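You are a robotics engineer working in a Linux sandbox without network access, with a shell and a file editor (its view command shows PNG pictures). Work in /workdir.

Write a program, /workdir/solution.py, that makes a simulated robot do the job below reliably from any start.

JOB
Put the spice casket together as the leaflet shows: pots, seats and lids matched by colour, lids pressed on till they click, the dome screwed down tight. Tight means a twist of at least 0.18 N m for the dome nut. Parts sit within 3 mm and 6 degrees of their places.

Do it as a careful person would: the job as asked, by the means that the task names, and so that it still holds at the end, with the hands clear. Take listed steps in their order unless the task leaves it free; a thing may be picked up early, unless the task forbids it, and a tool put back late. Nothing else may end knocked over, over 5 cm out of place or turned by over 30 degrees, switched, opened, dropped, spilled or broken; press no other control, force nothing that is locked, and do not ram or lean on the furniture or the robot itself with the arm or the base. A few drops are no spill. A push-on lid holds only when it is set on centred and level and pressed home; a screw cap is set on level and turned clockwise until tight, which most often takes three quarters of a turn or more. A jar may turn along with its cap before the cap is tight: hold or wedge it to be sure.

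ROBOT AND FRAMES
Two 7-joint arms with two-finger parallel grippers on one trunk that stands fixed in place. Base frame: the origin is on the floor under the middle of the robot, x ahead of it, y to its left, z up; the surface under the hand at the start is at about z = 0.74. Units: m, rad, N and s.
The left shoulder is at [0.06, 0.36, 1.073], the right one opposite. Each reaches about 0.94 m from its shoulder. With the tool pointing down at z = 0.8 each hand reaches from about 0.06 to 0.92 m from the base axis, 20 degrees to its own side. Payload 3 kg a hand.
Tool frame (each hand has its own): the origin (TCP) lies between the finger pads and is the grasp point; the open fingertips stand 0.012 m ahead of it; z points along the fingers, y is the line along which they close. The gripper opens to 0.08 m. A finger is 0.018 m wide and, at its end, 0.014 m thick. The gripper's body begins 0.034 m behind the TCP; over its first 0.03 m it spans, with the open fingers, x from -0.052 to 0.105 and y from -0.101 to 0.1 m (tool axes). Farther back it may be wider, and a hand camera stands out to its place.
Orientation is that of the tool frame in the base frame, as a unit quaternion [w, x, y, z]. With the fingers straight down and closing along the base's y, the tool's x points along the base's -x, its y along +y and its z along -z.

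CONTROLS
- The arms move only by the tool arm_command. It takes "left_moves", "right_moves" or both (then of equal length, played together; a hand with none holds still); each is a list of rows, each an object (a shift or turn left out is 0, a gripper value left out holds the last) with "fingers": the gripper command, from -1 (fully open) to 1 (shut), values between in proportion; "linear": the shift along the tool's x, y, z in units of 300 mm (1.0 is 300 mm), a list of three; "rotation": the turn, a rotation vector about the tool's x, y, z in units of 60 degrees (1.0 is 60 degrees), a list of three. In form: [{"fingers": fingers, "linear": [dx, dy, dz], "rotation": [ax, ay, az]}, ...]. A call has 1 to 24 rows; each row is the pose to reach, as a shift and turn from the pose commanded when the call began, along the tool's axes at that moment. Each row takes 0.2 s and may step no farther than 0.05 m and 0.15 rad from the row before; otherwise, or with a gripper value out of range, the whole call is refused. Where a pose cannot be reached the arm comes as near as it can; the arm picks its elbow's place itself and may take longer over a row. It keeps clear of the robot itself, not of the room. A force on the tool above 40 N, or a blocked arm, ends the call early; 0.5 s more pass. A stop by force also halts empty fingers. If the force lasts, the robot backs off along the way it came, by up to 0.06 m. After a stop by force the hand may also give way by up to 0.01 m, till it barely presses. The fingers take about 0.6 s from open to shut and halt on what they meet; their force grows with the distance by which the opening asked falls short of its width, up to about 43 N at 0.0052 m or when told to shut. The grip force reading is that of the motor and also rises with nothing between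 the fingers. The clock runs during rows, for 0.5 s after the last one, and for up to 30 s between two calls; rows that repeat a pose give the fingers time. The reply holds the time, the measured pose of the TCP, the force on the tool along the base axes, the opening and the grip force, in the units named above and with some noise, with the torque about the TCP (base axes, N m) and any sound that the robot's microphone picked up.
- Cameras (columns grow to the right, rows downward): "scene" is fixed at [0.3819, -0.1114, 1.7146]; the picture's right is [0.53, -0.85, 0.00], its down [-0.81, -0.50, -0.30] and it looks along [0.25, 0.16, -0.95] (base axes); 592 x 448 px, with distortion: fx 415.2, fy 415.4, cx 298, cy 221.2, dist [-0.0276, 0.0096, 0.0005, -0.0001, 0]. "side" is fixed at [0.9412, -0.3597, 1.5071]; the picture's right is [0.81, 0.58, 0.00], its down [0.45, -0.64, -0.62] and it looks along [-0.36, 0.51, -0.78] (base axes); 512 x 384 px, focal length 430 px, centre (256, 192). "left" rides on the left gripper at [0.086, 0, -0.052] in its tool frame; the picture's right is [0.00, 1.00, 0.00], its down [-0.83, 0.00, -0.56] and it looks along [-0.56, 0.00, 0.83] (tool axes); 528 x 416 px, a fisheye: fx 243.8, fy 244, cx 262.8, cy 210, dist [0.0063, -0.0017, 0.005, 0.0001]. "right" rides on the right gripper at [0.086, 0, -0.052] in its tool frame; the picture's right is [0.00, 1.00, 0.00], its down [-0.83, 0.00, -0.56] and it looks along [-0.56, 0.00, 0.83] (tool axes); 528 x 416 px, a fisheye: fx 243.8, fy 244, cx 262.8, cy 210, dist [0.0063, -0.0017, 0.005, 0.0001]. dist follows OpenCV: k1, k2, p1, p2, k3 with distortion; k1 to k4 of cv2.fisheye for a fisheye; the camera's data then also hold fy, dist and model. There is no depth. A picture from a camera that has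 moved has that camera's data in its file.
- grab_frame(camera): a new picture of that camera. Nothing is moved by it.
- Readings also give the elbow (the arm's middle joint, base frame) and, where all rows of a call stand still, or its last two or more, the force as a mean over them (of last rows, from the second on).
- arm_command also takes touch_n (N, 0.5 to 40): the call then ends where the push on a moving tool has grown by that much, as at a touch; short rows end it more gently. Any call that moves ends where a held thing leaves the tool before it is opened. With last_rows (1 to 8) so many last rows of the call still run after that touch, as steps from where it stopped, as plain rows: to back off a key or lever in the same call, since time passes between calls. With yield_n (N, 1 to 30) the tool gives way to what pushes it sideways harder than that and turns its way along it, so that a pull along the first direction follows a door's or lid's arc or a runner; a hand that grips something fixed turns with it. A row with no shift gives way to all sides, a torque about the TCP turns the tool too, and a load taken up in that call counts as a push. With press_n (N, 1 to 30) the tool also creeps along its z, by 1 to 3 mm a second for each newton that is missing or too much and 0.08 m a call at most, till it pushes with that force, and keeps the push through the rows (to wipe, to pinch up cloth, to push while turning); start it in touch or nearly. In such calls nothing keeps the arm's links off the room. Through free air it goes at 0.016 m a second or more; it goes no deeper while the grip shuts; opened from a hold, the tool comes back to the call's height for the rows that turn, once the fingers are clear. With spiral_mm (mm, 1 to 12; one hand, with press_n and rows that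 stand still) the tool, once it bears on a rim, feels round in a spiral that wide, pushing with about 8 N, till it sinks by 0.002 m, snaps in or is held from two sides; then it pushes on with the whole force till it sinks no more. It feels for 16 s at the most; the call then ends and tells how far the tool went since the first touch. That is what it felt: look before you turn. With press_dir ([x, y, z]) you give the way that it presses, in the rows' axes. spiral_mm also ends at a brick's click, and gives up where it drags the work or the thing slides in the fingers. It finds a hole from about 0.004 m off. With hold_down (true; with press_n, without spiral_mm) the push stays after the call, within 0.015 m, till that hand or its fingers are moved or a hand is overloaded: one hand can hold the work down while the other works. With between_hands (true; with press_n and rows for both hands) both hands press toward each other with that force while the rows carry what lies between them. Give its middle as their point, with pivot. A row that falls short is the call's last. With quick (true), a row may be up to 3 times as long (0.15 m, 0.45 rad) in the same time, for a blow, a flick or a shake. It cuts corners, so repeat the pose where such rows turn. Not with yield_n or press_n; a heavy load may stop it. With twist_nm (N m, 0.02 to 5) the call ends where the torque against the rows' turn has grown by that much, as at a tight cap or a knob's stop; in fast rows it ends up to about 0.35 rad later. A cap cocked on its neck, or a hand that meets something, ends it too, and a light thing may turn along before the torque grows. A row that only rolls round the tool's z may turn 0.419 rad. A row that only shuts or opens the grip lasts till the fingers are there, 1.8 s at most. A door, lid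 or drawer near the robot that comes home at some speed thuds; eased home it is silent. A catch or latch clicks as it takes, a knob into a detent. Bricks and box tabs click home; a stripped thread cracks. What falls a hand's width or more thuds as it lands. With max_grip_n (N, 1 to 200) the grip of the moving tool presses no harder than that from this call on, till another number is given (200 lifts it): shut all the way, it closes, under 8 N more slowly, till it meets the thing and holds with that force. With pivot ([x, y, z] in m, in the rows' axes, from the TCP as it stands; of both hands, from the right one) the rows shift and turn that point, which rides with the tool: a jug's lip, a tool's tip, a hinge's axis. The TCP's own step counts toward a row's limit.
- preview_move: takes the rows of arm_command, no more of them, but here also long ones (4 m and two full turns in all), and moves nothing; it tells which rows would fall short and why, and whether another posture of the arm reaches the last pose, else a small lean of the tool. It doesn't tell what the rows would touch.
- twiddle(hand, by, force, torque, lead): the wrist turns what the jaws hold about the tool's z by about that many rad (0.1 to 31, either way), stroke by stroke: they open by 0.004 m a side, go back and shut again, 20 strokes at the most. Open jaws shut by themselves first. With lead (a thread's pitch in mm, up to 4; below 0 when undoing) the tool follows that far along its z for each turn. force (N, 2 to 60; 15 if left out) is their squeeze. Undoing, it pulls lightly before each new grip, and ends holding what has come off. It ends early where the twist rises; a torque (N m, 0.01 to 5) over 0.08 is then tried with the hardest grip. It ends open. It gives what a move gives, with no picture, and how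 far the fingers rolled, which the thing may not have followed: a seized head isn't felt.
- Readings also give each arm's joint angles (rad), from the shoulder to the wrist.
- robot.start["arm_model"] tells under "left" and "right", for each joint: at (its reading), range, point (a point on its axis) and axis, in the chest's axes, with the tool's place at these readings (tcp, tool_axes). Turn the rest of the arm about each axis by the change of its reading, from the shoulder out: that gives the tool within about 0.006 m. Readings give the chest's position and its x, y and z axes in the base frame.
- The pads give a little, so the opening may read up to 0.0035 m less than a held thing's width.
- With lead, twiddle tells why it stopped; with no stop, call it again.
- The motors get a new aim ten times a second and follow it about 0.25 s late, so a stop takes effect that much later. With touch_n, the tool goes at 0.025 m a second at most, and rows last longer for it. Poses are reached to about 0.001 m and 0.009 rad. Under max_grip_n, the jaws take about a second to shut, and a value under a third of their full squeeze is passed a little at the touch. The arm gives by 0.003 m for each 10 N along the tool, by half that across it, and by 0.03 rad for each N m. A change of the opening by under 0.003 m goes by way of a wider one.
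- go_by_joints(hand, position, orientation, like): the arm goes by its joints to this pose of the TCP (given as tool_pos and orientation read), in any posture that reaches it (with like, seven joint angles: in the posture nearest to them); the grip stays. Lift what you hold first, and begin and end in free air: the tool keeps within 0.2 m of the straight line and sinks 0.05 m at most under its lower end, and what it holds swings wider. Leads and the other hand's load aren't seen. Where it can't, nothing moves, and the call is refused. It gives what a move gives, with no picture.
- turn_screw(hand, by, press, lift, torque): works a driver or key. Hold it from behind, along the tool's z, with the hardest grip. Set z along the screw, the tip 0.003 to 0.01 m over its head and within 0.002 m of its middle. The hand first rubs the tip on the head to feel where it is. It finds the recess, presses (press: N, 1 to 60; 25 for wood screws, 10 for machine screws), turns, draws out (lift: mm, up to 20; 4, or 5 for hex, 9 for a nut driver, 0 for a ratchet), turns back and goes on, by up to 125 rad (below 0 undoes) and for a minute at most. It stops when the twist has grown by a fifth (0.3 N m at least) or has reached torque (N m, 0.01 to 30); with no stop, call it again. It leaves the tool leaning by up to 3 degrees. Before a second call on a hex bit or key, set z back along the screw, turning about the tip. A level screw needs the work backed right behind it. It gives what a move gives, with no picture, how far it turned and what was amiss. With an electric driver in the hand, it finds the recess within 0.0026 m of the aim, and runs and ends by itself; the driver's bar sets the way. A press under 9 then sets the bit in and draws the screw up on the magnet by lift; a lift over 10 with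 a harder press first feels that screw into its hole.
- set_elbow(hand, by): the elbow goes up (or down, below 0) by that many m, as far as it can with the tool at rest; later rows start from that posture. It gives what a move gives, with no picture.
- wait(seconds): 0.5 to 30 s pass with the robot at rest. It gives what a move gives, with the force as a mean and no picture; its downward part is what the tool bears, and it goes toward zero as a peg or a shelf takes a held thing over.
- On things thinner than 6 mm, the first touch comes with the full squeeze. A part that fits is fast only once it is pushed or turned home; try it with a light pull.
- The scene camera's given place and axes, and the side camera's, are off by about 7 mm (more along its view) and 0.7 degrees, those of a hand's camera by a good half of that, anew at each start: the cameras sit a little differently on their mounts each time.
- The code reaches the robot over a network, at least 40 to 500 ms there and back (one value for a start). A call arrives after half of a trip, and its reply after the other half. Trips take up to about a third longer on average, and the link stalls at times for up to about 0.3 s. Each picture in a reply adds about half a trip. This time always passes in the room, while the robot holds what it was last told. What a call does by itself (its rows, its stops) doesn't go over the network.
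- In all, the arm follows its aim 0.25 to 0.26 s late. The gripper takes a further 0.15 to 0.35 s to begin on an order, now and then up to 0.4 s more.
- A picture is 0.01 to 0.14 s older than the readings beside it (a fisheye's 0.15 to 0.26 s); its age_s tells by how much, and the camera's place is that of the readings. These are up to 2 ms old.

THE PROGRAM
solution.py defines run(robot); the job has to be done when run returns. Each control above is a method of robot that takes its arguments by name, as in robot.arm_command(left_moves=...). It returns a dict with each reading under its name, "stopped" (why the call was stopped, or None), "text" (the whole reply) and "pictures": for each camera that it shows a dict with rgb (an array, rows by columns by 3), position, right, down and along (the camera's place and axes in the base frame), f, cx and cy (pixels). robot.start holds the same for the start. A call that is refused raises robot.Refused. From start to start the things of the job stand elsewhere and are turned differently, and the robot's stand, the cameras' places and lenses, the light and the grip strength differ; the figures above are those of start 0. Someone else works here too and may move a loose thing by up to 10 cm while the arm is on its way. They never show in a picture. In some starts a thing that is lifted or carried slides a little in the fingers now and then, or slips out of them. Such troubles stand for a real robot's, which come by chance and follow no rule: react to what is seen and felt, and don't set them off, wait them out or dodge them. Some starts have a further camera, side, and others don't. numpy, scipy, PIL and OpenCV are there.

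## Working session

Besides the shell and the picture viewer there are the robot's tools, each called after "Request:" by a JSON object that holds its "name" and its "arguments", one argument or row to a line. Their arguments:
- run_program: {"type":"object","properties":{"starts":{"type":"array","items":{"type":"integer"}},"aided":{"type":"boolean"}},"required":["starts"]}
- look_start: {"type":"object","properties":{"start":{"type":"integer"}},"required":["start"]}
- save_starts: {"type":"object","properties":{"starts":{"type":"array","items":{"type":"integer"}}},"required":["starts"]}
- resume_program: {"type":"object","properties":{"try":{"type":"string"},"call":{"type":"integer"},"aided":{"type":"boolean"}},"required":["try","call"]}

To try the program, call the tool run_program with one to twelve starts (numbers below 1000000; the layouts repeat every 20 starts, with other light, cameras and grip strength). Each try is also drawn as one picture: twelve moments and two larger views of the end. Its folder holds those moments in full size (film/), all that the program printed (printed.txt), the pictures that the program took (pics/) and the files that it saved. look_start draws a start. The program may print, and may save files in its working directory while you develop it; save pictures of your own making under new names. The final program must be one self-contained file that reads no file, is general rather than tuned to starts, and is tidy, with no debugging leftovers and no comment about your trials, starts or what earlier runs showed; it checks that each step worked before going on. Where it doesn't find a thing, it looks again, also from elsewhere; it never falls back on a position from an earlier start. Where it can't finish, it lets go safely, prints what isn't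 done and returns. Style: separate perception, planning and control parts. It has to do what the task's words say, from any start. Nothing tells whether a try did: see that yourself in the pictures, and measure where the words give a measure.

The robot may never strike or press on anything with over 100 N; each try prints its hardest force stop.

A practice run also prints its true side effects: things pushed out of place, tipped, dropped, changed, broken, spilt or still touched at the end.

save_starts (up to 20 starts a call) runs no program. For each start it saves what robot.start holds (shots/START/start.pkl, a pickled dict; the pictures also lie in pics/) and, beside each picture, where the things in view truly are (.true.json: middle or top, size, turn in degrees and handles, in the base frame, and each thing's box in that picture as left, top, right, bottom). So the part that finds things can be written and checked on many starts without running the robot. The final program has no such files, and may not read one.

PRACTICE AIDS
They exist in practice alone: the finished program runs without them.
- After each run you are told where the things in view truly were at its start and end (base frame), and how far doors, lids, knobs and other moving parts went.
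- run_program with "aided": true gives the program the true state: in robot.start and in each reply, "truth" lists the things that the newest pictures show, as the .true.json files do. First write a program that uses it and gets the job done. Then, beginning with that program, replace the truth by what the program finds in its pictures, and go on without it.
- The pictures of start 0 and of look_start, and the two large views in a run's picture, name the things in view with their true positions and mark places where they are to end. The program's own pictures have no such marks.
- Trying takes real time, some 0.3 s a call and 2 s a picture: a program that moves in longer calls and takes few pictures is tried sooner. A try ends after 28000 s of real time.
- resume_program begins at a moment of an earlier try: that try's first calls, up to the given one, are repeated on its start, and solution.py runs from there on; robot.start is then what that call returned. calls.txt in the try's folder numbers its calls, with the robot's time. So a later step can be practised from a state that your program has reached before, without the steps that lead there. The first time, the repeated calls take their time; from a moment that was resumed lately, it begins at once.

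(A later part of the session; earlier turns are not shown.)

View /workdir/runs/027_start145/film.png

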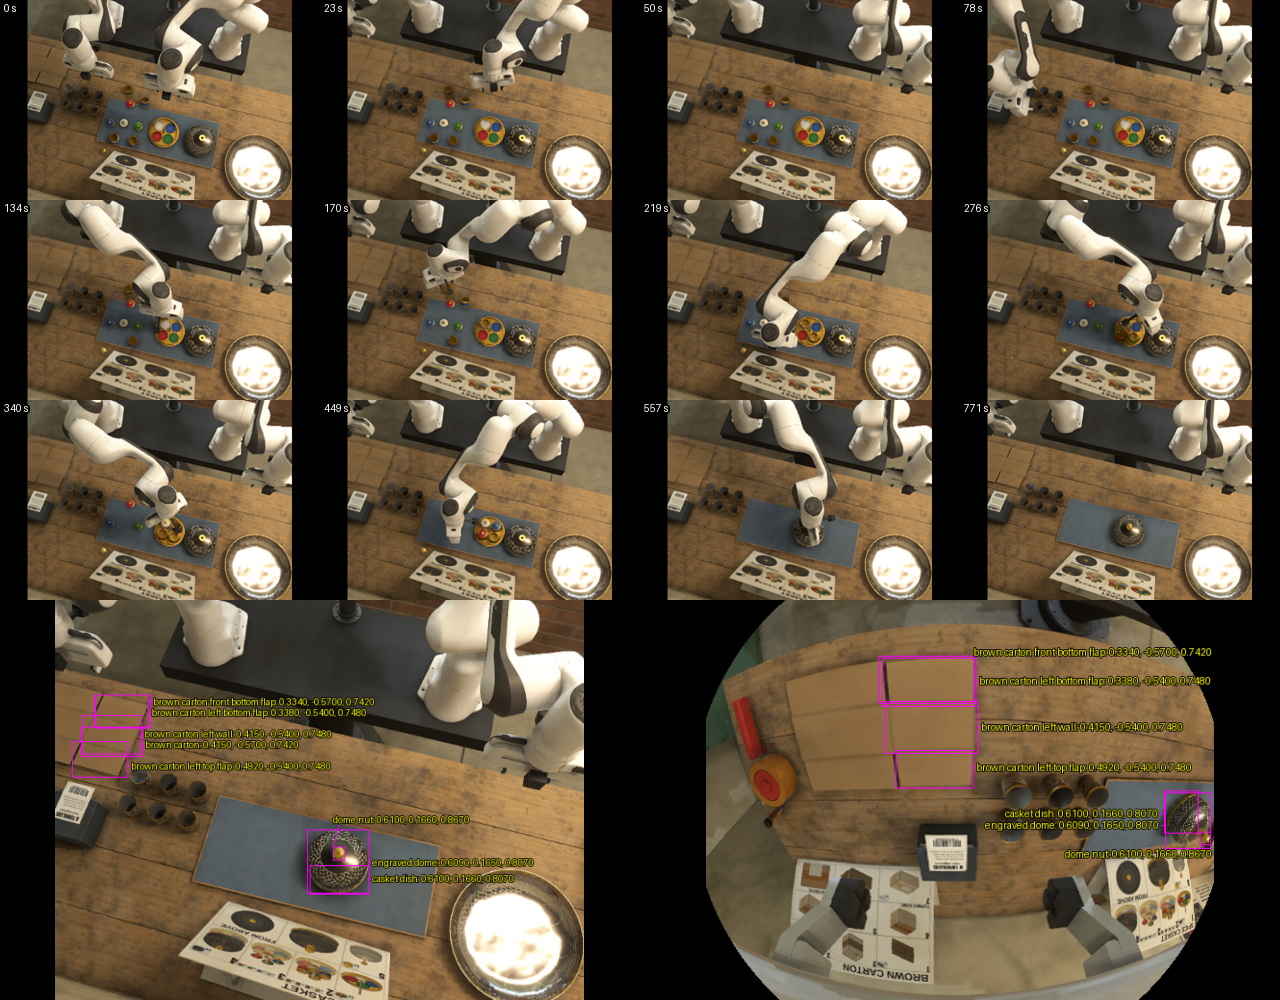

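View /workdir/runs/027_start138/film.png

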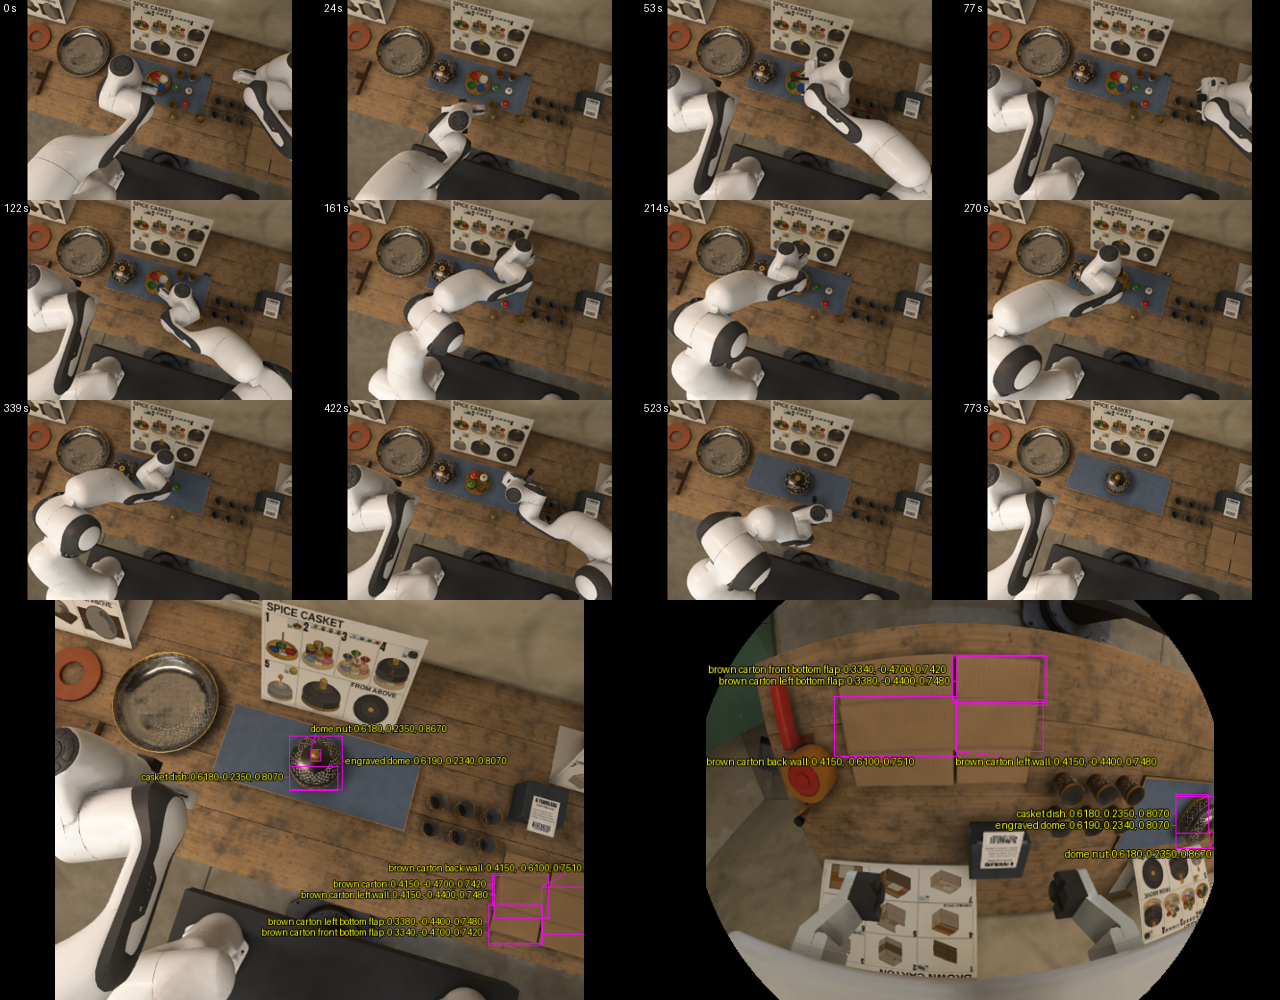

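```bash
cd /workdir && sed -n 1540,1600p solution.py; echo ...; sed -n 2030,2103p solution.py; grep -n -B8 -A3 "met something beside" solution.py; grep -nE "open\(|truth|pickle|imread|imwrite|np\.load|np\.save" solution.py
```

```text
    def _note(self, reply):
        self.readings.update(reply)
        self.heard += reply["text"].partition("heard")[2]
        return reply["stopped"]

    def send(self, poses, opening=None, **options):
        """Run up to 24 rows; gives the reason if they were stopped."""
        return self._note(self.robot.arm_command(**self._rows(poses, opening), **options))

    def can_follow(self, poses):
        chosen = np.unique(np.linspace(0, len(poses) - 1, 24).round().astype(int))
        return "fall short" not in self.robot.preview_move(**self._rows([poses[i] for i in chosen]))["text"]

    def follow(self, poses, opening=None):
        for first in range(0, len(poses), 24):
            part = poses[first:first + 24]
            stopped = self.send(part, opening)
            if stopped:
                raise Trouble(f"the {self.side} arm was stopped: {stopped}")
            if np.linalg.norm(self.pose.place - part[-1].place) > 0.008:
                if np.linalg.norm(self.read("force")) < 5:
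                    self.reach.refused.append(poses[-1])
                raise Trouble(f"the {self.side} arm fell short")

    def settle(self, goal, point=(0, 0, 0)):
        """Go straight to the goal and correct until this point of the tool is where it belongs."""
        for tolerance in np.arange(0.0007, 0.0016, 0.00015):
            self.follow(line(self.pose, goal, step=0.02) + [goal])
            miss = self.pose.shifted(point).place - goal.shifted(point).place
            if np.hypot(*miss[:2]) < tolerance and abs(miss[2]) < 0.002 and turning(self.pose, goal) < 0.012:
                break

    def feel(self, shift, force, step=0.003):
        """Shift the tool slowly; tells whether it met something that pushed back with this force."""
        pose = self.pose
        step = max(step, np.linalg.norm(shift) / 23.5)
        return bool(self.send(line(pose, Pose(pose.place + shift, pose.axes), step=step), touch_n=force))

    def seek(self, force):
        """Press down and feel round in a small spiral until the held part sinks in."""
        pose = self.pose
        self.send([pose] * 2, press_n=force, press_dir=(-UP @ pose.axes).tolist(), spiral_mm=4)

    def lift(self, height):
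        self.follow(line(self.pose, self.pose.raised(height), step=0.02))

    def ease_off(self):
        """Take the arm's spring out of a downward push."""
        push = self.read("force")[2]
        if push > 2:
            self.send([self.pose.raised(0.0004 * (push - 1))])

    def open(self, opening):
        self.send([self.pose] * 2, opening)

    def shut(self):
        self.send([self.pose] * 2, 0.0, max_grip_n=200)

    def look(self, after=0.5):
        self._note(self.robot.wait(seconds=after))
        picture = self.robot.grab_frame(camera=self.side)["pictures"][self.side]
...
        self.look_for(names)
        if "dish" in scene.loose and all(alike(thing, scene.loose[thing.name]) for thing in before):
            choice = self.planner.clearing(names, self.arm and self.arm.side)
            if not choice.pose:
                raise Stuck("out of reach: " + ", ".join(names))
            if choice.grip.name in scene.fitted:
                scene.unfit(choice.grip.name)
            if self.take(choice):
                self.set_aside()

    def recover(self):
        """Get the hand empty and clear after a step that went wrong."""
        if self.grip and self.holds(self.grip):
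            self.set_aside()
        elif self.arm:
            self.grip = self.scene.held = None
            if self.arm.pose.place[2] < FREE_AIR:
                self.arm.open(min(self.arm.read("width") + LEEWAY, FULL_OPENING))
                self.arm.lift(0.05)
            self.scene.observe([self.arm.look()])

    def assemble(self):
        """Go on until all parts are in, or until too many tries in a row have brought no progress."""
        troubled, progress, patience = False, 0, PATIENCE
        while self.scene.due() and patience > 0:
            try:
                if troubled:
                    self.recover()
                    troubled = False
                self.advance()
            except OutOfReach:
                troubled = bool(self.grip)
                patience += 0.5
            except Stuck as trouble:
                print(f"stuck: {trouble}")
                patience -= PATIENCE / 2.5
                for arm in self.arms.values():
                    arm.reach.refused.clear()
            except self.setbacks as trouble:
                print(f"trouble: {trouble}")
                troubled = True
            patience -= 1
            if len(self.scene.fitted) > progress:
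                progress, patience = len(self.scene.fitted), PATIENCE

    def empty_hand(self):
        """Put down what is still held: on a free spot if that works, else on whatever lies below."""
        if self.grip and self.holds(self.grip):
            self.attempt(self.set_aside)
        if self.grip and self.holds(self.grip):
            for _ in range(5):
                if self.arm.feel(-UP * 0.06, 4):
                    break
            self.let_go()
        self.grip = None

    def attempt(self, step):
        try:
            step()
        except self.setbacks as trouble:
            print(f"trouble: {trouble}")

    def run(self):
        self.attempt(self.survey)
        if self.planner:
            self.assemble()
        self.attempt(self.empty_hand)
        self.attempt(self.park)
        undone = [name for step in STEPS for name in step if not self.scene or name not in self.scene.fitted]
        print("not done: " + ", ".join(undone) if undone else "the casket is assembled")


def run(robot):
    Assembler(robot).run()
1810-            return moved_with(choice.pose, expected, ahead(seconds))
1811-
1812-        if velocity.any():
1813-            if not self.planner.has_room(goal(6), planned):
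1814-                return False
1815-            self.go(hover_of(goal(6)))
1816-        arm.settle(goal(4.5).shifted([0, 0, -0.028]))
1817-        if arm.feel(goal(2.5).place - arm.pose.place, 5, step=0.005):
1818:            raise Trouble(f"the hand met something beside the {name}")
1819-        seen = ahead(0.7)
1820-        arm.shut()
1821-        if not self.holds(planned):
1592:    def open(self, opening):
1835:        self.arm.open(thing.span + LEEWAY)
1921:        arm.open(self.grip.span + LEEWAY)
2047:                self.arm.open(min(self.arm.read("width") + LEEWAY, FULL_OPENING))
```

View /workdir/runs/026_start126/film.png

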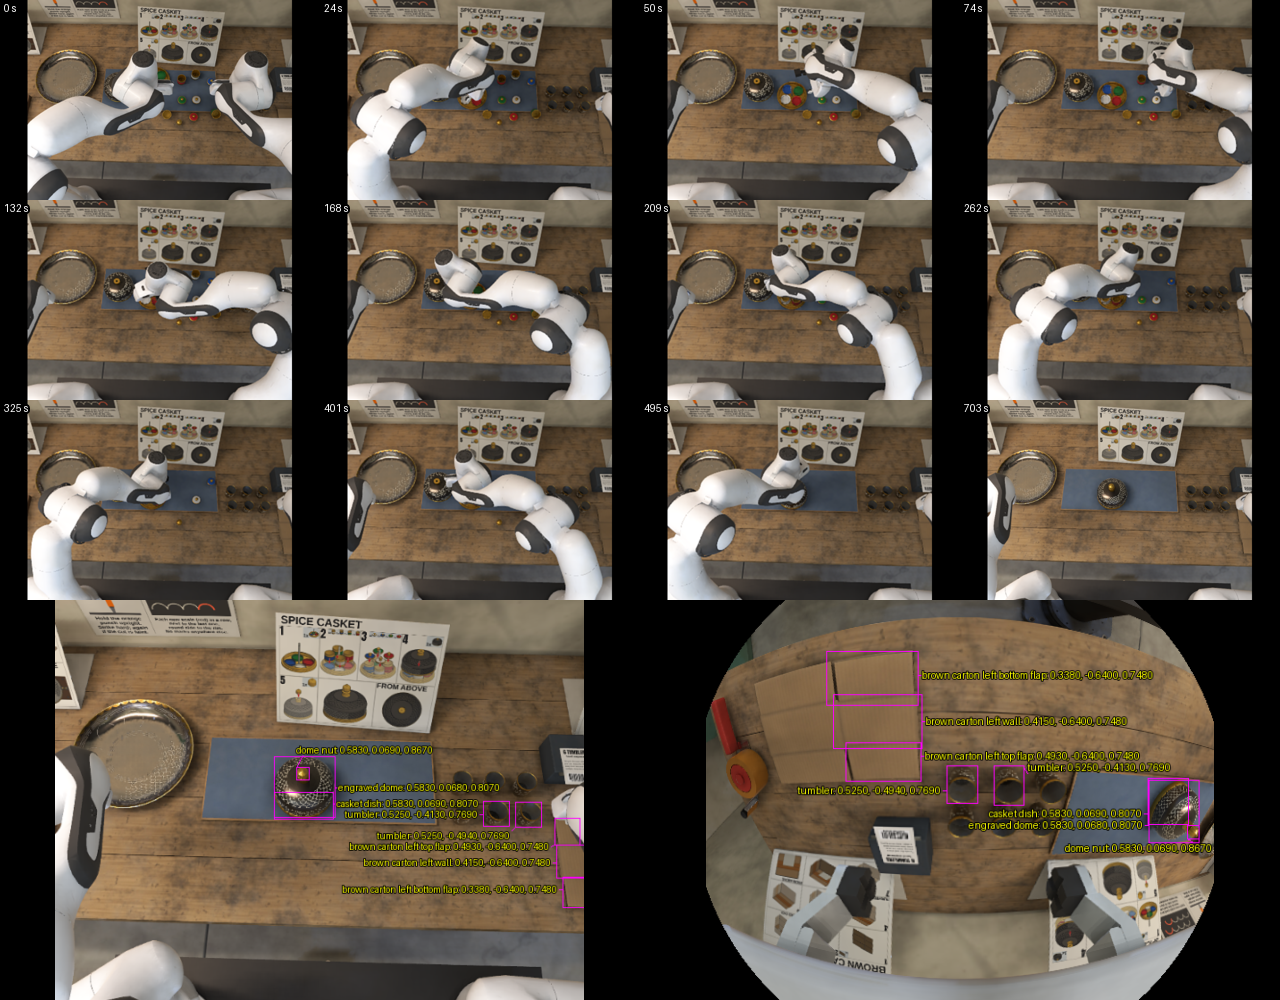

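```bash
cd /workdir && grep -n "dish" solution.py | grep -n "def " ; grep -n -A32 "def level_spot\|def dish_spot\|def steady_spot" solution.py | head -80
```

```text
9:725:def spots_in_dish(thing, views, dish, count):
15:797:def search_dish(thing, views, others, dish):
25:913:    def over_dish(self, thing):
43:1252:def lookout_of(pose, kind, dish):
48:1401:    def _served(self, dish, clearance):
52:1414:    def dish_spot(self):
62:1729:    def round_dish(self):
1414:    def dish_spot(self):
1415-        """The nearest place where the dish stands level and firm and can be worked at."""
1416-        dish = self.scene.loose["dish"]
1417-        firm = dish.tilt < 0.03 and not -dish.radius / 2 < self.scene.board.depth(dish.foot) < 0.030
1418-        if firm and self._served(dish, 0.003) or "dome" in self.scene.fitted:
1419-            return dish
1420-        spots, room = self._floor_spots(dish, 0.038, 0.004)
1421-        spots = spots[room > 0.004]
1422-        spots = spots[np.argsort(np.linalg.norm((spots - dish.foot)[:, :2], axis=1))]
1423-        return next((moved for moved in map(dish.upright, spots) if self._served(moved, 0.012)), dish)
1424-
1425-    def viewpoint(self, side, target, distance, unlike):
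1426-        """A pose from which this arm's camera looks at the target from another side than the poses in `unlike`."""
1427-        axes = np.concatenate([hand_axes(YAWS, pitch) for pitch in (-0.3, 0, 0.3)])
1428-        poses = Pose(target - axes @ (CAMERA_ALONG * distance + CAMERA_PLACE), axes)
1429-        sights = unit([target - pose.shifted(CAMERA_PLACE).place for pose in unlike])
1430-        novelty = np.arccos(np.clip(axes @ CAMERA_ALONG @ sights.T, -1, 1)).min(1)
1431-        unknown = layers(self.scene.tall_clutter()[::2], np.arange(0.03, 0.2, 0.03)).reshape(-1, 3)
1432-        points = np.r_[self.scene.obstacles(), unknown]
1433-        return self._best(poses, poses, FULL_OPENING, points, 4 * np.abs(novelty - 0.7))[side]
1434-
1435-    def _skyline(self, points):
1436-        """The height above which a point of the hand passes well clear of everything, at each of these places."""
1437-        def cells(places):
1438-            return tuple(np.moveaxis(np.clip((places[..., :2] + 1.5) / 0.005, 0, 599).astype(int), -1, 0))
1439-
1440-        obstacles, tops = self.scene.obstacles(), np.zeros((600, 600))
1441-        np.maximum.at(tops, cells(obstacles), obstacles[:, 2] + 0.012)
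1442-        return np.maximum(ndimage.maximum_filter(tops, 7)[cells(points)], self.scene.board.floor(points) + FLOOR_GAP)
1443-
1444-    def way(self, side, start, goal, opening, grip=None):
1445-        """The straight way, raised where it has to be. A part is carried slowly and no higher than need be."""
1446-        step = 0.02 if grip else 0.035
```

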